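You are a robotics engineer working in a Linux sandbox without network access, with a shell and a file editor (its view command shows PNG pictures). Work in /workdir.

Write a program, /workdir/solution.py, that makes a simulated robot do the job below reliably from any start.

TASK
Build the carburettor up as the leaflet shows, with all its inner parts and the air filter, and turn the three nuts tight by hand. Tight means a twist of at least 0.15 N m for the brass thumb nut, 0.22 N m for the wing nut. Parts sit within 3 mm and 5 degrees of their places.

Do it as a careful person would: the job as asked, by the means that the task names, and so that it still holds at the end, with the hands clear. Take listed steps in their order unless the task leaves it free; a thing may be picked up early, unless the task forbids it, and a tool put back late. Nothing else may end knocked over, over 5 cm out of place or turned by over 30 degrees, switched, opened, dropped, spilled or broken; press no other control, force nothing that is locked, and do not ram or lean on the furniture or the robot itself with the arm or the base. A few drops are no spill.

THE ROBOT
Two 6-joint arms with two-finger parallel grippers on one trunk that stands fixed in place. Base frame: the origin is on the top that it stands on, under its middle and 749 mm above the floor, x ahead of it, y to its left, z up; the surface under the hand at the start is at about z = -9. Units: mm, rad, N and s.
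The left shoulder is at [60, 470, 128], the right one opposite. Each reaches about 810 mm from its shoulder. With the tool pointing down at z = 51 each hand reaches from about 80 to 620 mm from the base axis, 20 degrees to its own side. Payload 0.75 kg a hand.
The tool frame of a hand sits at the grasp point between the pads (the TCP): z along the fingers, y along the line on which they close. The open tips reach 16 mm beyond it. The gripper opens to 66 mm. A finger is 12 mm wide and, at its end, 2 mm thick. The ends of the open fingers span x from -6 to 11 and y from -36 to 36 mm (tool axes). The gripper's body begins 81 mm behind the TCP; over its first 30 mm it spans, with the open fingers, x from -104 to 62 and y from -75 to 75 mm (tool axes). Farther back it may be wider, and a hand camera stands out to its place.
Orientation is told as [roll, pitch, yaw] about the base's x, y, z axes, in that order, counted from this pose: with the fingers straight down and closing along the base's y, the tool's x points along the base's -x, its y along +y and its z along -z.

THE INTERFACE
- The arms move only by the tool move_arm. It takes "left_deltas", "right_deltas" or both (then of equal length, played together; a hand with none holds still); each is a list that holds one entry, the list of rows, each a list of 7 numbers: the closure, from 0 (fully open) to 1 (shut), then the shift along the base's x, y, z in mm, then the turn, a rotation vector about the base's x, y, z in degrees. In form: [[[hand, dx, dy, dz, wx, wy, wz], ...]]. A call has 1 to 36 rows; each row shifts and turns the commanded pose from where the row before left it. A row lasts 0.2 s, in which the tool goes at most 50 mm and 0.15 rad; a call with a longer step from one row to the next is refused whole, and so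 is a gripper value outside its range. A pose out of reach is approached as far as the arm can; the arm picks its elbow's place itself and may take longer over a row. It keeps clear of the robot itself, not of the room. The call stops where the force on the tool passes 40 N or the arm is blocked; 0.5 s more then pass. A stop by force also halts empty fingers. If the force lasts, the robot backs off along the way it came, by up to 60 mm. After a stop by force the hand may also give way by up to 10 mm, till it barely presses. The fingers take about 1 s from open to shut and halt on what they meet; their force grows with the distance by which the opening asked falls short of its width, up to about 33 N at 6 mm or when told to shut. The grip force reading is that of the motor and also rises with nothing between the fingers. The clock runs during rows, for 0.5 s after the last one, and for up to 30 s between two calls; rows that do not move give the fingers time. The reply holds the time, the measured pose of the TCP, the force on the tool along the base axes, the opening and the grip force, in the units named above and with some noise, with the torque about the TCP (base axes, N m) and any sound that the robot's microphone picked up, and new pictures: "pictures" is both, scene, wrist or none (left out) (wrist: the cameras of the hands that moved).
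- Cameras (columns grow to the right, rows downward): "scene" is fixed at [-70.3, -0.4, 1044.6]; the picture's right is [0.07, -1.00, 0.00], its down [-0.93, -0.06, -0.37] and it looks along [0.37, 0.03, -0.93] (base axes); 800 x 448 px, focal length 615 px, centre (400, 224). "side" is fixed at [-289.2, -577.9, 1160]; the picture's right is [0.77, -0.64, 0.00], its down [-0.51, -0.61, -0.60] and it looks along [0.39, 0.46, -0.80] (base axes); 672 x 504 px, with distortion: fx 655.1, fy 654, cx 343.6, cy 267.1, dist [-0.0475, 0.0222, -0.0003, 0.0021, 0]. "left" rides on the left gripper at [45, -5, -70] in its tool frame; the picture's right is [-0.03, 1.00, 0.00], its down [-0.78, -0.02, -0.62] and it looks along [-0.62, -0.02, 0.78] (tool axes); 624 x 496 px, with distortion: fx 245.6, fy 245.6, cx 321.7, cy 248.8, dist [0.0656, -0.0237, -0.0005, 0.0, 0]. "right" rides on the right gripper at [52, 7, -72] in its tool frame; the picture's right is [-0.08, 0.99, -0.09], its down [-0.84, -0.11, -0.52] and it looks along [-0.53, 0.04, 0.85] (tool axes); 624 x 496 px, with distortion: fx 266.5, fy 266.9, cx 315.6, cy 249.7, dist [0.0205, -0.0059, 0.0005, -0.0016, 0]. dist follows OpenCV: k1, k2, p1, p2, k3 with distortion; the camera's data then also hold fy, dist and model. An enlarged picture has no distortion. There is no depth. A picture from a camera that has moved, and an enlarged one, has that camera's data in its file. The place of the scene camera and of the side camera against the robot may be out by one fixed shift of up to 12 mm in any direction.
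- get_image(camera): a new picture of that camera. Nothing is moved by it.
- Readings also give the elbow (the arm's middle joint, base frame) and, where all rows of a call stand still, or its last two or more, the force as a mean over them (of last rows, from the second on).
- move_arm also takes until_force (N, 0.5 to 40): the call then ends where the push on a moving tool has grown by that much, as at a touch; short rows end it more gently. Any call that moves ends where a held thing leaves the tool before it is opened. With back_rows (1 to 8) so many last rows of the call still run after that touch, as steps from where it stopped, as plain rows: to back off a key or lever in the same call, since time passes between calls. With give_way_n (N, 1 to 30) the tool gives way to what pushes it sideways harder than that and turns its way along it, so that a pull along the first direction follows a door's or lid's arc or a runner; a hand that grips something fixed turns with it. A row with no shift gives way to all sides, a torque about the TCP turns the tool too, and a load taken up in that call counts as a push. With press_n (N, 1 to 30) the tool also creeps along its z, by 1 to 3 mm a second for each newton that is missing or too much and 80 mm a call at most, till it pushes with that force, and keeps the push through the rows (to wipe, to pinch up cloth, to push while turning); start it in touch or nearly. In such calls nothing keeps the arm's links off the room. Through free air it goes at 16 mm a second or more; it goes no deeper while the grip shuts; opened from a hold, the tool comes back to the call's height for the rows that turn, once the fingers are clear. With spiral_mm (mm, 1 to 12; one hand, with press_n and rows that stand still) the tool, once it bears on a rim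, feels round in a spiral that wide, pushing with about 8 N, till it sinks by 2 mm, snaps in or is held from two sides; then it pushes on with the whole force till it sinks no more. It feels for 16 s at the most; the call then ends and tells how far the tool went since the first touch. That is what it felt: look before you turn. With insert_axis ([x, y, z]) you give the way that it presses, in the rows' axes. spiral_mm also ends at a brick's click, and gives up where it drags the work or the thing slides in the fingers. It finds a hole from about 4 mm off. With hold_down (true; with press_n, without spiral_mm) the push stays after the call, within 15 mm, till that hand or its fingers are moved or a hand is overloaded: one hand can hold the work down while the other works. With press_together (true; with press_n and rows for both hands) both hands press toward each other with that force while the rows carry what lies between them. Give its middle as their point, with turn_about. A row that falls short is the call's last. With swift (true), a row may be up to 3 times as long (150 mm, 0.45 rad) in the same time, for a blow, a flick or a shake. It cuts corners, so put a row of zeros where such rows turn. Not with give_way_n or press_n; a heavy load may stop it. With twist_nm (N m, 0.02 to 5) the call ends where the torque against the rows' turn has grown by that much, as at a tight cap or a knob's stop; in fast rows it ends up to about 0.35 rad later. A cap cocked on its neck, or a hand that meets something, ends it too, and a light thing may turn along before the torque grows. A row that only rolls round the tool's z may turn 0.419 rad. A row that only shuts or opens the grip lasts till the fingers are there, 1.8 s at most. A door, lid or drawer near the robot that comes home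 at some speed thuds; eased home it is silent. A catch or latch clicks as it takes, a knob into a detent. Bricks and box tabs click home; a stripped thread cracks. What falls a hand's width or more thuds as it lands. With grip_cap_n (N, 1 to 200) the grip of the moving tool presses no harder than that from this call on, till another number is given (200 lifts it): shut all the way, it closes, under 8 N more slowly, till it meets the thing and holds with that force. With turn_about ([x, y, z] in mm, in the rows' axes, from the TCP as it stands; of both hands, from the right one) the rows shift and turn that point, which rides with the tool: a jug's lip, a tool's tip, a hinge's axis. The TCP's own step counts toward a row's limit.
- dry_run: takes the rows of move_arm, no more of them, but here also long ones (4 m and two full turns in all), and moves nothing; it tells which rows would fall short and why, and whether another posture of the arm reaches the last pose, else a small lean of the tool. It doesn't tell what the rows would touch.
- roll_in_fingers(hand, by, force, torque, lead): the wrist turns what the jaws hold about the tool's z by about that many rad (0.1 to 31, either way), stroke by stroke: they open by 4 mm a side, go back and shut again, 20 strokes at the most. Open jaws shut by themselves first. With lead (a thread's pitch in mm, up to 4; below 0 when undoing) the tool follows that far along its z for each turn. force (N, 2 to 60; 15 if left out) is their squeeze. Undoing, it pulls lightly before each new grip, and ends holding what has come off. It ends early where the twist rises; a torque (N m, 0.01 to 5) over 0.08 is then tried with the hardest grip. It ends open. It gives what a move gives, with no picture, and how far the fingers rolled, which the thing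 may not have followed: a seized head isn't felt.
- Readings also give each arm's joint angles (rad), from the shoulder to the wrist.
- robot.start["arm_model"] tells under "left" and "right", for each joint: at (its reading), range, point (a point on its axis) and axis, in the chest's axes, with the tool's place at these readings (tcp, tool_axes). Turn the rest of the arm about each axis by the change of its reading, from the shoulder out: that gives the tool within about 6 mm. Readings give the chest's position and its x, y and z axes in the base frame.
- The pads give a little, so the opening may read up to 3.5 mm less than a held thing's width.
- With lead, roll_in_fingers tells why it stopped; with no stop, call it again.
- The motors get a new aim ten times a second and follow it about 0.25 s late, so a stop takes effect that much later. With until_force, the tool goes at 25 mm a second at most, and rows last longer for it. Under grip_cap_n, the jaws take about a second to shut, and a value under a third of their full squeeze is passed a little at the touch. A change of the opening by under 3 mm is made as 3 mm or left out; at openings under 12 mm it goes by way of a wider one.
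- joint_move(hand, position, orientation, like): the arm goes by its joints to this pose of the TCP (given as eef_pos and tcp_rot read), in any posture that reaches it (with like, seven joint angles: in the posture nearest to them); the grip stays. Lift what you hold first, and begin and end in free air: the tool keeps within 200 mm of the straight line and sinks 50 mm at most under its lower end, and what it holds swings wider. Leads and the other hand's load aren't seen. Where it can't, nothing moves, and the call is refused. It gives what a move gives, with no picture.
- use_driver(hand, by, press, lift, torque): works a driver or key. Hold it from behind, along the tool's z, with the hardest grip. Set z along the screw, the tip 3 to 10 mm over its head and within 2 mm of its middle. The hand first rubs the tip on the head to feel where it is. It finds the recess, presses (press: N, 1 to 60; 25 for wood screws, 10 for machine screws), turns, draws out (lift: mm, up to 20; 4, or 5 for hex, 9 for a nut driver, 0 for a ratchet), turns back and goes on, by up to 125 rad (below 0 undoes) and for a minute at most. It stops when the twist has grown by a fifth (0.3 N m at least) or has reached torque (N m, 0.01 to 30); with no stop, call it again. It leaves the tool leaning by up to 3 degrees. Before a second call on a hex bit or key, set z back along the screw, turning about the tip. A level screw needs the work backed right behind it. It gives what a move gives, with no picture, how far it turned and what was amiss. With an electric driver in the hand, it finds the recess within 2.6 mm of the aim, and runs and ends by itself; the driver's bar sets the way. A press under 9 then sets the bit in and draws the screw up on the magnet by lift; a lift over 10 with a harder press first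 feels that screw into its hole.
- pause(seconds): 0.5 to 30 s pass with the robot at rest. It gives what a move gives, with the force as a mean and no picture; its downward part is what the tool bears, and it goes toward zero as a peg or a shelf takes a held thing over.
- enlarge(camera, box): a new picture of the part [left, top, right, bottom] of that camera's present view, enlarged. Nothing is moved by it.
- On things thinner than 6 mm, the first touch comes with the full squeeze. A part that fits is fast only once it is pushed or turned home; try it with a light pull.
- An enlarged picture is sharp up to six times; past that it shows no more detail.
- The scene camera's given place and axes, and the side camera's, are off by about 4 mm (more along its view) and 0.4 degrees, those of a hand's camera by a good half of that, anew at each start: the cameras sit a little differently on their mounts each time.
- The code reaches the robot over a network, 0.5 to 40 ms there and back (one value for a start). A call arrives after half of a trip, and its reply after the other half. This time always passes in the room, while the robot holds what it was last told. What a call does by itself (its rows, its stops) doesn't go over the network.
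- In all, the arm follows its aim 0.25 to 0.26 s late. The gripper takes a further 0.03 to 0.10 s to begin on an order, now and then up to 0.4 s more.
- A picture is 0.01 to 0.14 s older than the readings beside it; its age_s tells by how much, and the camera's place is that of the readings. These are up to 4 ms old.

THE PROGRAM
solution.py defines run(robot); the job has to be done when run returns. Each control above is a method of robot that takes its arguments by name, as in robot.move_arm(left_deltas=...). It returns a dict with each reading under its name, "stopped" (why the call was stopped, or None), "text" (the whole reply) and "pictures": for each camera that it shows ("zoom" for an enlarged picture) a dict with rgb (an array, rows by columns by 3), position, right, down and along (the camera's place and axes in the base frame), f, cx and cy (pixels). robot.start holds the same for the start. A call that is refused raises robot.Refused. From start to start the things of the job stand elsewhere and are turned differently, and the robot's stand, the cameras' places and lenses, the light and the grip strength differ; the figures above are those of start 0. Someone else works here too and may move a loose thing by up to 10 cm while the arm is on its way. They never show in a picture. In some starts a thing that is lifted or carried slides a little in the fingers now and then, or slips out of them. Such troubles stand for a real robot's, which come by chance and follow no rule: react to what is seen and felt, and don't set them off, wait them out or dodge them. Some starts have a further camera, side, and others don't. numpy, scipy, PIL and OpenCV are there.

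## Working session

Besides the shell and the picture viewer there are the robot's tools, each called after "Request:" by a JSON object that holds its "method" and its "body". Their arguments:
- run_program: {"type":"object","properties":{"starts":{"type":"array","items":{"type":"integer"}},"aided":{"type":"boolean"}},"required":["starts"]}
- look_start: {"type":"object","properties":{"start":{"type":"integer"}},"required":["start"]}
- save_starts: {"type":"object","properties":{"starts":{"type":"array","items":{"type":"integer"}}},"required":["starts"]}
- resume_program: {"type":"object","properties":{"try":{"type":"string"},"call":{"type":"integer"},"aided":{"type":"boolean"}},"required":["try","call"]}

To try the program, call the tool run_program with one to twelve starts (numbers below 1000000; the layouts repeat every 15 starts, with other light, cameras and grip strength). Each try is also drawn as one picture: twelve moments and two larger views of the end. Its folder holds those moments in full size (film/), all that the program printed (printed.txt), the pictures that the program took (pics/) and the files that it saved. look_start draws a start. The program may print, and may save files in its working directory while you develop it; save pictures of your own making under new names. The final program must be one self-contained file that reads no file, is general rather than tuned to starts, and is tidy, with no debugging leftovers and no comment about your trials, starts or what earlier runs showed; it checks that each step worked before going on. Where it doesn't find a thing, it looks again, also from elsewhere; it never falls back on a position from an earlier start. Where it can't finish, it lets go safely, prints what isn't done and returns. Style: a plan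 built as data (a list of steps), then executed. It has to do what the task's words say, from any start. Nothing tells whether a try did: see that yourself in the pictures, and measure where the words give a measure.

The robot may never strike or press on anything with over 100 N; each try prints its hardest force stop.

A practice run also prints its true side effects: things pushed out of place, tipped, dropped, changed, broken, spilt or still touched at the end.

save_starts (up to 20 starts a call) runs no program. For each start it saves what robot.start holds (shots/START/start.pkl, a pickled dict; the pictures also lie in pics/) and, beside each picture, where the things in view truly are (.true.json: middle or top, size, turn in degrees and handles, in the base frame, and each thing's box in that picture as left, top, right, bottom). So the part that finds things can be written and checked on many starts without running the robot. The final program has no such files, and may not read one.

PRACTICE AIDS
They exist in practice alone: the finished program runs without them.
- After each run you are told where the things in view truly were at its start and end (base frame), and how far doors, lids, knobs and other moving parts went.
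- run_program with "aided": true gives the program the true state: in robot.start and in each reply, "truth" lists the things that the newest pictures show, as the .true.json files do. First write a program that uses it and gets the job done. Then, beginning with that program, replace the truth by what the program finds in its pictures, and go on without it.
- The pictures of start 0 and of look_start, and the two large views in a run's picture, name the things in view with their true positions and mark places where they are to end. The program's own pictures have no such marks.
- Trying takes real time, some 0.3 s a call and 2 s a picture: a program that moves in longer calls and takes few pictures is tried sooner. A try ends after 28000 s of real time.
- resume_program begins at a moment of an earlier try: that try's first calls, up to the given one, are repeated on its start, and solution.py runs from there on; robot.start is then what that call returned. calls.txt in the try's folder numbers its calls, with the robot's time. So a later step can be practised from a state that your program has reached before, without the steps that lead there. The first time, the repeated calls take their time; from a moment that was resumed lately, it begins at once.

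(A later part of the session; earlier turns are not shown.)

```bash
cd /workdir && wc -l src/* && cat build.py && cat src/10_geometry.py src/15_kinematics.py src/20_shapes.py
```

```text
  100 src/10_geometry.py
   43 src/15_kinematics.py
  227 src/20_shapes.py
   92 src/25_parts.py
  230 src/30_vision.py
   72 src/35_search.py
  116 src/40_calibration.py
  135 src/50_arm.py
  196 src/60_bench.py
  178 src/70_planning.py
  218 src/80_job.py
   28 src/90_plan.py
 1635 total
#!/usr/bin/env python
"""build.py [first last [run-to-resume]] | final"""
import glob,sys,re
src=''.join(open(f).read() for f in sorted(glob.glob('/workdir/src/[1-9]*.py')))
a=sys.argv[1:]
if a[:1]==['final']:
    src=''.join(l for l in src.splitlines(True) if not l.rstrip().endswith('#D'))
else:
    first,last=(int(a[0]),int(a[1])) if a else (0,16); aims='{}'
    if len(a)>2:
        L=open(f'/workdir/runs/{a[2]}/log.txt').read().splitlines()
        k=[i for i,l in enumerate(L) if f'|STEP {first} ' in l][0]; aims=L[k+1].split('AIMS')[1]
        n=len(open(f'/workdir/runs/{a[2]}/calls.txt').read().splitlines()); total=int(L[-1].split('|')[1])
        print('resume at call',int(L[k].split('|')[1])+n-total)
    src+=f'\nFIRST, LAST, AIMS = {first}, {last}, {aims}\n'+open('/workdir/dev/debug.py').read()
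compile(src,'solution.py','exec'); open('/workdir/solution.py','w').write(src); print(len(src.splitlines()),'lines')
"""Builds up the carburettor from its leaflet with the two arms.

Every part is a small edge model. The fixed cameras find the parts, the hand cameras measure
them, and pictures of the carburettor's body tell where each hand truly is. PLAN, at the end of
this file, lists the steps; run() executes them and checks each one before it goes on.
"""
from dataclasses import dataclass, field, replace
from functools import cached_property
from operator import itemgetter

import cv2
import numpy as np
from scipy.linalg import block_diag
from scipy.spatial.transform import Rotation

# ---------------------------------------------------------------------------------------------
# Poses: 4 x 4 matrices, in mm and rad
# ---------------------------------------------------------------------------------------------

DEG = np.pi / 180
norm = np.linalg.norm


def pose(place=(0, 0, 0), turn=(0, 0, 0)):
    """A pose from a place and a rotation vector or matrix."""
    turn = np.asarray(turn, float)
    out = np.eye(4)
    out[:3, :3] = turn if turn.ndim == 2 else cv2.Rodrigues(turn)[0]
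    out[:3, 3] = place
    return out


def upright(x=0.0, y=0.0, z=0.0, yaw=0.0):
    return pose((x, y, z), (0, 0, yaw))


def inverse(frame):
    return pose(-frame[:3, :3].T @ frame[:3, 3], frame[:3, :3].T)


def apply(frame, points):
    return np.asarray(points, float) @ frame[:3, :3].T + frame[:3, 3]


def nudged(frame, change):
    """The frame shifted by change[:3] and turned about its own origin by change[3:]."""
    return pose(frame[:3, 3] + change[:3], pose(turn=change[3:6])[:3, :3] @ frame[:3, :3])


def difference(goal, frame):
    """The change that nudges the frame to the goal."""
    turn = Rotation.from_matrix(goal[:3, :3] @ frame[:3, :3].T).as_rotvec()
    return np.r_[goal[:3, 3] - frame[:3, 3], turn]


def scaled(frame, scale):
    return pose(frame[:3, 3] * scale, frame[:3, :3])


def raised(frame, height):
    return upright(z=height) @ frame


def yaw_of(frame):
    return np.arctan2(-frame[0, 1], frame[1, 1])


def lean_of(frame):
    return np.arccos(np.clip(frame[2, 2], -1, 1))


def wrap(angle):
    return (angle + np.pi) % (2 * np.pi) - np.pi


def unit(vectors):
    return vectors / np.maximum(norm(vectors, axis=-1, keepdims=True), 1e-9)


def turn_between(first, second):
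    """The shortest rotation vector that takes one unit vector to another."""
    axis = np.cross(first, second)
    return unit(axis) * np.arctan2(norm(axis), np.dot(first, second))


def at_height(points, z):
    return np.c_[points, np.full(len(points), z)]


def lattice(*halves_and_steps):
    """The points of a regular grid around zero, from a half width and a step for each axis."""
    axes = [np.arange(-int(half / step + 1e-6), half / step + 1e-6) * step for half, step in halves_and_steps]
    return np.stack(np.meshgrid(*axes), -1).reshape(-1, len(axes))


def spread_over(count, most):
    """At most so many indices, evenly spread."""
    return np.linspace(0, count - 1, min(count, most)).astype(int)


# ---------------------------------------------------------------------------------------------
# Kinematics of the two arms
# ---------------------------------------------------------------------------------------------

SHOULDERS = {"left": np.array([60.0, 470, 128]), "right": np.array([60.0, -470, 128])}
LINKS = [((0, 0, 0), 2), ((0, 0, 0), 1), ((59.55, 0, 300), 1),
         ((200, 0, 0), 0), ((100, 0, 0), 1), ((70, 0, 0), 0)]
FLANGE = pose((129.8, 0, 0), (0, np.pi / 2, 0))
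JOINT_RANGE = np.array([[-2.6, -1.7, -1.48, -2.0, 0.35, -2.98], [2.6, 1.16, 1.5, 2.0, 2.14, 2.98]])
FINGERS_DOWN = pose(turn=(0, np.pi, 0))


def link_frames(side, joints):
    """The frames of the six joints, and last that of the tool."""
    frames = [pose(SHOULDERS[side])]
    for (offset, axis), angle in zip(LINKS, joints):
        frames.append(frames[-1] @ pose(offset, np.eye(3)[axis] * angle))
    return frames[1:] + [frames[-1] @ FLANGE]


def tool_at(side, joints):
    return link_frames(side, joints)[-1]


def joints_for(side, tool):
    """The joint angles for this pose of the tool; past its reach, those of the stretched arm."""
    x, y, z = tool[:3, 3] - 199.8 * tool[:3, 2] - SHOULDERS[side]
    upper, fore = np.hypot(59.55, 300), 300
    span = np.clip(norm((x, y, z)), 50, upper + fore - 0.01)
    heading, rise = np.arctan2(y, x), np.arctan2(z, np.hypot(x, y))
    lift = rise + np.arccos((upper ** 2 + span ** 2 - fore ** 2) / (2 * upper * span))
    dip = np.arccos((fore ** 2 + span ** 2 - upper ** 2) / (2 * fore * span)) - rise
    shoulder = np.arctan2(300, 59.55) - lift
    wrist = (upright(yaw=heading) @ pose(turn=(0, dip, 0)))[:3, :3].T @ tool[:3, :3] @ FLANGE[:3, :3].T
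    return np.array([heading, shoulder, dip - shoulder, np.arctan2(wrist[1, 0], -wrist[2, 0]),
                     np.arccos(np.clip(wrist[0, 0], -1, 1)), np.arctan2(wrist[0, 1], wrist[0, 2])])


def read_pose(reading, side):
    turn = Rotation.from_euler("xyz", reading[side + "_tcp_rot"]).as_matrix()
    return pose(reading[side + "_eef_pos"], turn) @ FINGERS_DOWN


# ---------------------------------------------------------------------------------------------
# Shapes: parts are stacks of prisms whose outlines and holes are boxes with round corners
# ---------------------------------------------------------------------------------------------


@dataclass(frozen=True)
class Outline:
    half_x: float
    half_y: float
    corner: float = 0.0
    x: float = 0.0
    y: float = 0.0

    def distance(self, points):
        """How far the points lie outside (negative: inside)."""
        u = np.abs(points[..., 0] - self.x) - self.half_x + self.corner
        v = np.abs(points[..., 1] - self.y) - self.half_y + self.corner
        return corner_distance(u, v) - self.corner

    def samples(self):
        """Points along the outline, and their outward normals."""
        if self.corner == self.half_x:
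            angles = np.linspace(0, 2 * np.pi, int(17 * self.corner ** 0.5), endpoint=False)
            normals = np.c_[np.cos(angles), np.sin(angles)]
            return normals * self.corner + (self.x, self.y), normals
        points, normals = [], []
        for nx, ny in (1, 0), (0, 1), (-1, 0), (0, -1):
            half = (self.half_y if nx else self.half_x) - self.corner
            count = int(1 + 6 * half ** 0.5)
            for along in (np.arange(count) * 2 + 1 - count) / count * half:
                points.append((nx * self.half_x + ny * along, ny * self.half_y + nx * along))
                normals.append((nx, ny))
        return np.array(points) + (self.x, self.y), np.array(normals, float)


def corner_distance(u, v):
    return np.hypot(np.maximum(u, 0), np.maximum(v, 0)) + np.minimum(np.maximum(u, v), 0)


def circle(radius, x=0.0, y=0.0):
    return Outline(radius, radius, radius, x, y)


def pair(radius, x, y):
    return circle(radius, -x, y), circle(radius, x, y)


@dataclass
class Prism:
    bottom: float
    top: float
    outline: Outline
    holes: tuple = ()
    bevel: float = 0.0
    blind: bool = False
    frame: np.ndarray = field(default_factory=pose)

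    @cached_property
    def local(self):
        return np.linalg.inv(self.frame)

    @cached_property
    def rims(self):
        """Per edge sample: place, direction, and the normals of the two faces that meet there."""
        b, root = self.bevel, 0.5 ** 0.5
        corners = [(b, 0, (0, 1), (root, root)), (0, b, (root, root), (1, 0))]
        rows = []
        for shape in (self.outline, *self.holes):
            points, normals = shape.samples()
            normals = normals if shape is self.outline else -normals
            along = at_height(normals[:, ::-1] * (-1, 1), 0)
            ends = (self.top, 1), (self.bottom, -1)
            for z, up in ends[:1] if self.blind and shape is not self.outline else ends:
                for inset, drop, *faces in corners if b else [(0, 0, (0, 1), (1, 0))]:
                    faces = [at_height(normals * out, rise * up) for out, rise in faces]
                    rows.append([at_height(points - normals * inset, z - up * drop), along, *faces])
        return np.concatenate(rows, axis=1)

    @cached_property
    def core(self):
        """Points spread through the material."""
        shape, half = self.outline, (self.top - self.bottom) / 2
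        points = lattice((shape.half_x, shape.half_x / 12), (shape.half_y, shape.half_y / 12),
                         (half, 0.6 * half + 0.01)) + (shape.x, shape.y, self.bottom + half)
        depth = self.depth(points)
        points = points[depth > min(2.0, 0.6 * depth.max())]
        count = int(3 + (shape.half_x * shape.half_y) ** 0.5)
        return apply(self.frame, points[spread_over(len(points), count)])

    def depth(self, points):
        """How far the points lie inside the material, seen along the prism."""
        depth = -self.outline.distance(points)
        for hole in self.holes:
            depth = np.minimum(depth, hole.distance(points))
        return depth

    def distance(self, points):
        points = apply(self.local, points)
        beyond = np.maximum(points[:, 2] - self.top, self.bottom - points[:, 2])
        return corner_distance(-self.depth(points), beyond)

    def edges(self, eye):
        """The edge samples that face the eye: places, directions and which are silhouette."""
        eye = apply(self.local, eye)
        points, along, first, second = self.rims
        facing = sum(((eye - points) * face).sum(1) > 0 for face in (first, second))
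        points, along, outer = points[facing > 0], along[facing > 0], facing[facing > 0] == 1
        shape = self.outline
        to_eye = eye[:2] - (shape.x, shape.y)
        if shape.corner == shape.half_x < norm(to_eye) and self.top - self.bottom > 4:
            heights = np.arange(self.bottom + self.bevel + 0.7, self.top - self.bevel, 1.2)
            for side in -1, 1:
                angle = np.arctan2(*to_eye[::-1]) + side * np.arccos(shape.corner / norm(to_eye))
                foot = shape.x + shape.corner * np.cos(angle), shape.y + shape.corner * np.sin(angle)
                points = np.r_[points, [(*foot, z) for z in heights]]
                along = np.r_[along, [(0, 0, 1)] * len(heights)]
                outer = np.r_[outer, [True] * len(heights)]
        return apply(self.frame, points), along @ self.frame[:3, :3].T, outer

    def hides(self, points, eye, margin):
        """Which points the prism, grown by the margin, hides from the eye."""
        points, shape = apply(self.local, points), self.outline
        rays = unit(apply(self.local, eye) - points)
        margin -= 0.05 + 0.55 * self.bevel
        rise = np.where(np.abs(rays[:, 2]) < 1e-6, 1e-6, rays[:, 2])
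        ends = (np.array([[self.bottom - margin], [self.top + margin]]) - points[:, 2]) / rise
        flat = np.maximum(norm(rays[:, :2], axis=1), 1e-6)
        middle = (((shape.x, shape.y) - points[:, :2]) * rays[:, :2]).sum(1) / flat ** 2
        half = (np.hypot(shape.half_x, shape.half_y) - 0.41 * shape.corner + margin) / flat
        first = np.maximum(np.maximum(ends.min(0), middle - half), 0)
        last = np.minimum(ends.max(0), middle + half)
        hidden = first < last
        steps = np.linspace(first[hidden], last[hidden], 7)[..., None]
        hidden[hidden] = (self.depth(points[hidden] + steps * rays[hidden]) > -margin).any(0)
        return hidden


def tube(bottom, top, radius, bore=0.0, bevel=0.0, frame=pose()):
    return Prism(bottom, top, circle(radius), (circle(bore),) if bore else (), bevel, frame=frame)


def moved(prisms, frame):
    return [replace(prism, frame=frame @ prism.frame) for prism in prisms]


@dataclass
class Solid:
    """Prisms at the size that the parts have at this start."""
    prisms: list
    scale: float = 1.0

    @cached_property
    def skin(self):
        points = np.concatenate([apply(prism.frame, prism.rims[0]) for prism in self.prisms])
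        return points[spread_over(len(points), 200)] * self.scale

    @cached_property
    def core(self):
        return np.concatenate([prism.core for prism in self.prisms]) * self.scale

    @cached_property
    def middle(self):
        return (self.skin.min(0) + self.skin.max(0)) / 2

    @cached_property
    def radius(self):
        return norm(self.skin - self.middle, axis=1).max()

    def distance(self, frame, points):
        """How far each point is from the solid; exact up to 40 mm."""
        points = apply(inverse(frame), points)
        out = norm(points - self.middle, axis=1) - self.radius
        near = out < 40
        if near.any():
            local = points[near] / self.scale
            out[near] = self.scale * np.min([prism.distance(local) for prism in self.prisms], axis=0)
        return out

    def eye(self, frame, picture):
        return apply(inverse(frame), picture.eye) / self.scale

    def hides(self, frame, picture, points, margin=0.0):
        local, eye = apply(inverse(frame), points) / self.scale, self.eye(frame, picture)
        return np.any([prism.hides(local, eye, margin) for prism in self.prisms], axis=0)

    def edges(self, frame, picture):
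        """The edge samples in view, in the base frame: places, directions and weights."""
        found = [prism.edges(self.eye(frame, picture)) for prism in self.prisms]
        points, along, outer = map(np.concatenate, zip(*found))
        points = apply(frame, points * self.scale)
        seen = ~self.hides(frame, picture, points)
        return points[seen], along[seen] @ frame[:3, :3].T, np.where(outer[seen], 1.0, 0.5)


@dataclass
class Hand:
    """The gripper in the tool's frame, opened this far."""
    gap: float

    # Sections through a finger: z, x from and to, y from and to (outwards from the gap).
    SECTIONS = [(16, -1.7, 8.45, 0, 1.3), (-20, -10.1, 18.55, 1.3, 8.4),
                (-40, -15, 24.2, 2, 17), (-52, -18, 27.5, 2.4, 50)]
    # Points that fill the camera and the gripper's body.
    CAMERA = lattice((24, 12), (34, 17), (22, 22)) + (60, 0, -78)
    BODY = lattice((83, 83 / 3), (75, 25), (40, 40)) + (-21, 0, -121)

    @cached_property
    def fingers(self):
        """The corners, by finger and section."""
        corners = np.array([[(far, inner, z), (near, inner, z), (near, outer, z), (far, outer, z)]
                            for z, far, near, inner, outer in self.SECTIONS]) + (0, self.gap / 2, 0)
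        return np.array([corners, corners * (1, -1, 1)])

    @cached_property
    def finger_skin(self):
        rings = np.concatenate([self.fingers, (self.fingers + np.roll(self.fingers, 1, 2)) / 2], 2)
        lower = np.linspace(rings[:, 0], rings[:, 1], 10)
        return np.r_[lower.reshape(-1, 3), rings[:, 2:].reshape(-1, 3)]

    def edges(self, frame, picture):
        ends = [(finger[0, 0], finger[0, 1]) for finger in self.fingers]
        ends += [(finger[0, k], finger[1, k]) for finger in self.fingers for k in range(3)]
        points = np.concatenate([np.linspace(*line, 22)[1:-1] for line in ends])
        along = np.repeat([unit(last - first) for first, last in ends], 20, axis=0)
        return apply(frame, points), along @ frame[:3, :3].T, np.ones(len(points))
```

```bash
cd /workdir && cat src/25_parts.py src/30_vision.py
```

```text
# ---------------------------------------------------------------------------------------------
# The parts, at scale 1: z up from the foot (the body: from its top face), x along the body
# ---------------------------------------------------------------------------------------------

ROUND = 24


@dataclass
class Grip:
    """Where the fingertips hold a part. They close along its y, turned by yaw."""
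    width: float
    z: float
    x: float = 0.0
    y: float = 0.0
    yaw: float = 0.0
    room: float = 7.0
    cost: float = 0.0


@dataclass(eq=False)
class Kind:
    """turns: how many ways round it looks the same. mark: a round feature to search for first."""
    name: str
    colours: str
    prisms: list
    grips: list = ()
    turns: int = ROUND
    mark: list = None
    mark_play: float = 3.0
    twin_marks: bool = False
    levels: tuple = (0,)
    squeeze: float = 200.0
    twist: float = 0.0


ALONG_X, ALONG_Y = (0, np.pi / 2, 0), (np.pi / 2, 0, 0)
DECK, CHAMBER, HORN = Outline(69, 49, 8), Outline(38.1, 15.1, y=29), upright(y=-25)

BODY = Kind("body", "grey", [
    Prism(-30, 0, DECK, (*pair(18.15, 23, -25), *pair(8.4, 53, -9), *pair(4.3, 12, 1), CHAMBER), blind=True),
    *[Prism(0, 25.7, stud) for stud in pair(2.95, 57, 34)], Prism(-70, -67, Outline(80, 60.8))],
    turns=1, mark=[Prism(0, 0, circle(18.15, 23, -25))], mark_play=4, twin_marks=True, levels=(70,))
CHOKE = Kind("choke tube", "grey", [tube(0, 30, 17.6, 14.2, 0.75)], [Grip(35.2, 22)])
BOOSTER = Kind("booster venturi", "brass", [
    tube(5, 15, 17.6, 13, 0.65), tube(2, 14.5, 6, 3.9), tube(0, 5, 13.6, 11),
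    *[Prism(11, 13.4, Outline(3.3, 1.1, x=9.5), frame=upright(yaw=k * 120 * DEG)) for k in range(3)]],
    [Grip(35.2, 8)], turns=3, mark=[tube(5, 15, 17.6, 13)])
EMULSION = Kind("emulsion tube", "brass", [tube(0, 25.6, 4), tube(25.6, 37, 6, 0, 0.8)],
                [Grip(12, 29.5)])
SPRING = Kind("pump spring", "grey", [tube(0, 16, 7.75, 5.65)], [Grip(15.5, 11)], squeeze=15)
PLUNGER = Kind("pump plunger", "grey brass", [tube(0, 9.1, 7.6, 0, 0.65), tube(12, 21, 6, 0, 0.65)],
               [Grip(12, 15)])
STRAINER = Kind("fuel strainer", "white", [tube(0, 25.4, 7.3), tube(25.4, 36, 7.85, 0, 0.5)],
                [Grip(15.7, 29.5)], squeeze=12)
FLOAT = Kind("float", "brass", [
    tube(-35.9, 18.1, 13.3, 0, 1.8, pose((0, 0, 15.5), ALONG_X) @ np.diag([1.15, 1, 1, 1])),
    Prism(24.6, 26.1, Outline(8, 7.6, x=26)), tube(-12.9, 12.9, 2, frame=pose((33.9, 0, 26.6), ALONG_Y))],
    [Grip(26.7, 14.5, x=-4)], turns=1, mark=[Prism(15, 16, circle(13.3, -9))], mark_play=16, squeeze=12)
GASKET = Kind("gasket", "green", [
    Prism(0, 1.6, DECK, (*pair(18.4, 23, -25), *pair(8.75, 53, -9), *pair(6.6, 12, 1),
                         *pair(3.55, 57, 34), CHAMBER))],
    [Grip(21, -3, x=side * 23, y=3.4, room=5) for side in (-1, 1)],
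    turns=1, mark=[Prism(0, 1.6, circle(18.4, 23, -25))], mark_play=6, twin_marks=True, levels=(11, 0),
    squeeze=12)
COVER = Kind("top cover", "grey", [
    Prism(0, 13, DECK, (*pair(18.7, 23, -25), *pair(9, 53, -9), *pair(3.5, 57, 34))),
    Prism(13, 16.1, Outline(40.4, 18.2, y=28.6)), Prism(13, 18.2, circle(60.8), pair(18.7, 23, 0), frame=HORN),
    tube(18.2, 24.1, 44, 42.1, frame=HORN), Prism(18.2, 36.6, Outline(3.25, 19.5), frame=HORN),
    tube(36.6, 76.3, 2.95, frame=HORN)],
    [Grip(39, 26, y=-25), Grip(6.5, 23, y=-15, yaw=np.pi / 2, cost=0.5)],
    turns=1, mark=[tube(18, 18, 60.8, frame=HORN), tube(24, 24, 43, frame=HORN)], mark_play=5)
THUMB_NUT = Kind("thumb nut", "brass", [tube(0, 5, 6.9, 3.1), tube(5, 19, 9.7, 3.1)],
                 [Grip(19.4, 9)], twist=0.15)
FILTER = Kind("filter element", "orange brass",
              [tube(0, 4.4, 60, 46), tube(4.4, 33.6, 58.5, 47.5), tube(33.6, 38, 60, 46)],
              [Grip(14, 24, y=53)], squeeze=15)
LID = Kind("filter lid", "grey", [tube(0, 4, 44), tube(4, 6.2, 62), tube(4.7, 17, 19.1, 0, 1.5), tube(17, 17, 3.7)],
           [Grip(38.2, 10)])
WING_NUT = Kind("wing nut", "grey", [
    tube(0, 10.9, 7.4, 3.25, 0.6),
    *[Prism(-3.5, 3.5, Outline(7.8, 1.45), frame=upright(yaw=yaw) @ pose((10, 0, 10.5), (0, -0.95, 0)))
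      for yaw in (0, np.pi)]],
    [Grip(14.8, 4)], turns=2, mark=[tube(0, 10.9, 7.4, 3.25)], twist=0.22)

RACK_SLOTS = [(EMULSION, upright(-55, 0, 4)), (EMULSION, upright(-19, 0, 4)),
              (SPRING, upright(19, 0, 4)), (PLUNGER, upright(57, 0, 4))]
RACK = Kind("rack", "wood", [
    Prism(0, 4, Outline(81.5, 14.7)),
    Prism(4, 9.7, Outline(72, 14.7), (circle(5, -55), circle(5, -19), circle(8.6, 19), circle(8.8, 57)))],
    turns=1, mark=[tube(9, 10, 12)], mark_play=60)


# ---------------------------------------------------------------------------------------------
# Vision
# ---------------------------------------------------------------------------------------------

SECTORS = 16


def camera_pose(data):
    axes = Rotation.from_matrix(np.array([data["right"], data["down"], data["along"]]).T)
    return pose(data["position"], axes.as_matrix())


class Picture:
    """A picture without distortion, and the pose that its camera is thought to have."""

    def __init__(self, data, frame):
        self.rgb = np.ascontiguousarray(data["rgb"], np.uint8)
        self.focal = np.array([data["f"], data.get("fy", data["f"])])
        self.centre = np.array([data["cx"], data["cy"]]) - 0.5
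        self.size = np.array(self.rgb.shape[1::-1])
        self.frame, self.from_body = frame, None
        self.masked = np.zeros(self.rgb.shape[:2], np.uint8)

    @property
    def eye(self):
        return self.frame[:3, 3]

    def project(self, points):
        local = (points - self.eye) @ self.frame[:3, :3]
        return local[..., :2] / np.maximum(local[..., 2:], 1.0) * self.focal + self.centre

    def on_level(self, pixels, z):
        """Where the rays through these pixels meet the level z."""
        rays = at_height((np.atleast_2d(pixels) - self.centre) / self.focal, 1) @ self.frame[:3, :3].T
        return self.eye + rays * (z - self.eye[2]) / np.minimum(rays[:, 2:], -1e-3)

    def pixels_per_mm(self, point):
        return self.focal[0] / max((point - self.eye) @ self.frame[:3, 2], 30.0)

    def cells(self, pixels):
        """Row and column of each pixel, and whether the picture shows the scene there."""
        cells = np.rint(pixels).astype(np.int32)
        inner = np.clip(cells, 2, self.size - 3)
        rows, columns = inner[..., 1], inner[..., 0]
        return rows, columns, (cells == inner).all(-1) & (self.masked[rows, columns] == 0)

    def mask(self, corners):
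        """Hides the convex thing with these corners from all searches."""
        if ((corners - self.eye) @ self.frame[:3, 2]).min() > 5:
            hull = cv2.convexHull(self.project(corners).astype(np.int32))
            cv2.fillConvexPoly(self.masked, hull, 1)
            cv2.polylines(self.masked, [hull], True, 1, 7)

    def normals(self, points, along):
        return unit(self.project(points + 0.1 * along) - self.project(points))[:, ::-1] * (1, -1)

    @cached_property
    def smooth(self):
        return cv2.GaussianBlur(self.rgb.astype(np.float32), (0, 0), 1.0)

    @cached_property
    def grain(self):
        first, second = self.smooth[::3, 2::3], self.smooth[::3, :-2:3]
        return np.clip(np.median(norm(first - second, axis=2) / (first.mean(2) + 12) ** 0.5), 0.07, 0.24)

    def noise(self, colours):
        """How large a gradient the grain alone makes among these colours."""
        return self.grain * (colours.mean(-1) + 12) ** 0.5

    @cached_property
    def edge_distances(self):
        """For each direction of an edge's normal, the distance to the nearest such edge."""
        dx, dy = (cv2.Sobel(self.smooth, cv2.CV_32F, *order) / 4 for order in ((1, 0), (0, 1)))
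        cosine, sine = (dx * dx - dy * dy).sum(2), 2 * (dx * dy).sum(2)
        angle = np.arctan2(sine, cosine) / 2
        clear = 20 * np.hypot(sine, cosine) ** 0.5 / self.noise(self.smooth)
        edges = cv2.Canny(np.int16(clear * np.cos(angle)), np.int16(clear * np.sin(angle)),
                          20 * 2.8, 20 * 5, L2gradient=True)
        sector = np.where(edges, np.rint(angle / np.pi * SECTORS) % SECTORS, 255).astype(np.uint8)
        others = [~np.isin(np.arange(256), np.arange(k - 1, k + 2) % SECTORS) for k in range(SECTORS)]
        return np.array([cv2.convertScaleAbs(cv2.distanceTransform(
            cv2.LUT(sector, np.uint8(other)), cv2.DIST_L2, 3)) for other in others])

    @cached_property
    def colours(self):
        """Generous masks of the colours that the parts and the bench have."""
        red, green, blue = cv2.split(np.log(self.smooth + 10))
        red, blue = red - green, blue - green
        return {
            "green": red < -0.17,
            "grey": (red > -0.17) & (red < 0.17) & (blue - red > -0.33),
            "white": (red > -0.17) & (blue > -0.35) & (green > np.median(green[::5, ::5]) + 0.15),
            "paper": (red > -0.17) & (green > np.median(green[::5, ::5]) - 0.6),
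            "brass": (red > -0.12) & (blue - red < -0.28) & (blue + red < -0.05),
            "orange": red > 0.2,
            "wood": red > 0.1,
        }

    def share(self, points, colours):
        """The share of the points (the last but one axis) that show one of these colours."""
        rows, columns, seen = self.cells(self.project(points))
        matches = np.any([self.colours[name][rows, columns] for name in colours.split()], axis=0)
        return np.where(seen, matches, 0.3).mean(-1)

    def crossings(self, pixels, normals, reach):
        """Offsets and strengths of the edges met along each normal."""
        steps = np.arange(-reach - 2, reach + 3)
        lines = pixels[:, None] + steps[:, None] * normals[:, None]
        sideways = normals[:, None, ::-1] * (1, -1)
        left, middle, right = (
            cv2.remap(self.smooth, (lines + k * sideways).astype(np.float32), None,
                      cv2.INTER_LINEAR, borderMode=cv2.BORDER_REPLICATE) for k in (-1.5, 0, 1.5))
        mean = (left + middle + right) / 3
        across = norm(mean[:, 2:] - mean[:, :-2], axis=2)
        before, here, after = across[:, :-2], across[:, 1:-1], across[:, 2:]
        clear = here / self.noise(mean[:, 2:-2])
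        slanted = norm(right - left, axis=2)[:, 2:-2] > 0.75 * here
        peak = (here > before) & (here >= after) & (clear > 2.2) & ~slanted
        fine = np.where(peak, (after - before) / np.maximum(4 * here - 2 * (before + after), 1e-6), 0)
        return steps[2:-2] + fine, np.where(peak, clear ** 2 / (clear ** 2 + 36), 0)


@dataclass
class Fit:
    """A pose, the share of the model's edges that the picture bears out, and the covariance."""
    frame: np.ndarray
    support: float = 0.0
    spread: np.ndarray = None


def sharpness(picture, frame):
    """How closely, in pixels, a model's edge is expected to lie on the picture's."""
    return max(0.8, 0.12 * picture.pixels_per_mm(frame[:3, 3]))


def edge_samples(solid, frame, picture, others, span):
    """For each edge sample: the picture's edges beside it, and how it moves with the pose."""
    points, along, weights = solid.edges(frame, picture)
    pixels, normals = picture.project(points), picture.normals(points, along)
    seen = picture.cells(pixels)[2]
    for other, place in others:
        seen &= ~other.hides(place, picture, points, 0.5)
    shift = np.stack([((picture.project(points + 0.05 * axis) - pixels) * normals).sum(1) / 0.05
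                      for axis in np.eye(3)], axis=1)
    slopes, sharp = np.c_[shift, np.cross(points - frame[:3, 3], shift)], sharpness(picture, frame)
    offsets, strengths = picture.crossings(pixels, normals, span)
    return offsets[seen] / sharp, strengths[seen], slopes[seen] / sharp, weights[seen], pixels[seen], seen


def align(offsets, strengths, slopes, weights, prior, wanted):
    """The change that puts edge samples on the picture's edges, with a narrowing tolerance.

    The prior pulls the change towards wanted. Returns the change, the share of the samples
    that lie on an edge and their information.
    """
    change = np.zeros(6)
    for width in np.r_[np.geomspace(max(offsets.max() / 2.5, 1), 1, 8), 1, 1]:
        likely = strengths * np.exp(-0.5 * ((offsets - (slopes @ change)[:, None]) / width) ** 2)
        total = likely.sum(1)
        targets = (likely * offsets).sum(1) / (total + 1e-9)
        trust = weights * total / (total + 0.15)
        weighted = slopes.T * trust / (4 * width ** 2)
        change = np.linalg.solve(weighted @ slopes + prior, weighted @ targets + prior @ wanted)
    return change, 1.15 * trust.sum() / weights.sum(), weighted @ slopes


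def fit(solid, frame, pictures, doubt, reach=2.0, others=(), centre=None):
    """Refines the solid's pose in some pictures.

    doubt holds the deviations allowed from centre (else from frame), in shift and turn.
    reach is how far, in mm, edges are sought; others are (solid, pose) that may hide it.
    """
    centre = frame if centre is None else centre
    prior, first = np.diag(np.power(doubt, -2.0)), pictures[0]
    for span in np.array([1, 0.4, 0]) * reach * first.pixels_per_mm(frame[:3, 3]):
        span = int(max(span, 3 * sharpness(first, frame) + 1))
        found = [edge_samples(solid, frame, picture, others, span) for picture in pictures]
        *samples, pixels, seen = map(np.concatenate, zip(*found))
        if len(pixels) < 20:
            return Fit(centre)
        change, support, information = align(*samples, prior, difference(centre, frame))
        frame = nudged(frame, change)
    breadth = (np.linalg.eigvalsh(np.cov(pixels.T))[0] + 1) ** 0.5
    ray = np.r_[frame[:3, 3] - first.eye, 0, 0, 0] * 0.4 / breadth
    spread = 3 * np.linalg.inv(information + 3 * prior) + np.outer(ray, ray)
    return Fit(frame, support * min(1.0, len(pixels) / min(80, len(seen) / 3)), spread)


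def edge_scores(solid, frame, shifts, picture, tolerance, others=()):
    """How well the solid's edges lie on the picture's, for each shift of the frame."""
    points, along, weights = solid.edges(frame, picture)
    for other, place in others:
        seen = ~other.hides(place, picture, points)
        points, along, weights = points[seen], along[seen], weights[seen]
    if len(points) < 10:
        return np.zeros(len(shifts))
    normals = picture.normals(points, along)
    sectors = np.rint(np.arctan2(normals[:, 1], normals[:, 0]) / np.pi * SECTORS).astype(int) % SECTORS
    tolerance = max(tolerance * picture.pixels_per_mm(frame[:3, 3]), 2.0)
    scores, kept = np.zeros(len(shifts)), np.arange(len(shifts))
    for most, survivors in (31, len(shifts)), (150, 20 + len(shifts) // 20):
        kept, some = np.argsort(-scores)[:survivors], spread_over(len(points), most)
        rows, columns, seen = picture.cells(picture.project(points[some] + shifts[kept, None]))
        right, crosswise = (np.maximum(1 - picture.edge_distances[k, rows, columns] / tolerance, 0)
                            for k in (sectors[some], sectors[some] - SECTORS // 2))
        scores[:] = 0
        scores[kept] = np.where(seen, right - 0.3 * crosswise, 0.15) @ weights[some] / weights[some].sum()
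    return scores


def peaks(scores, places, count, apart):
    """The indices of the best places that lie so far apart."""
    scores, chosen = np.array(scores, float), []
    while len(chosen) < count and len(scores) and scores.max() > 0:
        chosen.append(scores.argmax())
        scores[norm(places - places[chosen[-1]], axis=1) < apart] = 0
    return chosen


def locate(solid, frames, pictures, radius, doubt, others=(), rise=0.0, step=1.0):
    """The best fit of the solid within a radius and a rise of any of these poses."""
    shifts, starts = lattice((radius, step), (radius, step), (rise, 1.5 * step)), []
    for frame in frames:
        scores = sum(edge_scores(solid, frame, shifts, picture, 1.3 * step, others) for picture in pictures)
        starts += [(scores[k], pose(shifts[k]) @ frame, frame) for k in peaks(scores, shifts, 3, 1.6 * step)]
    starts.sort(key=itemgetter(0), reverse=True)
    fits = [fit(solid, start, pictures, doubt, 1.3 * step, others, frame) for _, start, frame in starts[:3]]
    return max(fits, key=lambda one: one.support, default=Fit(frames[0]))
```

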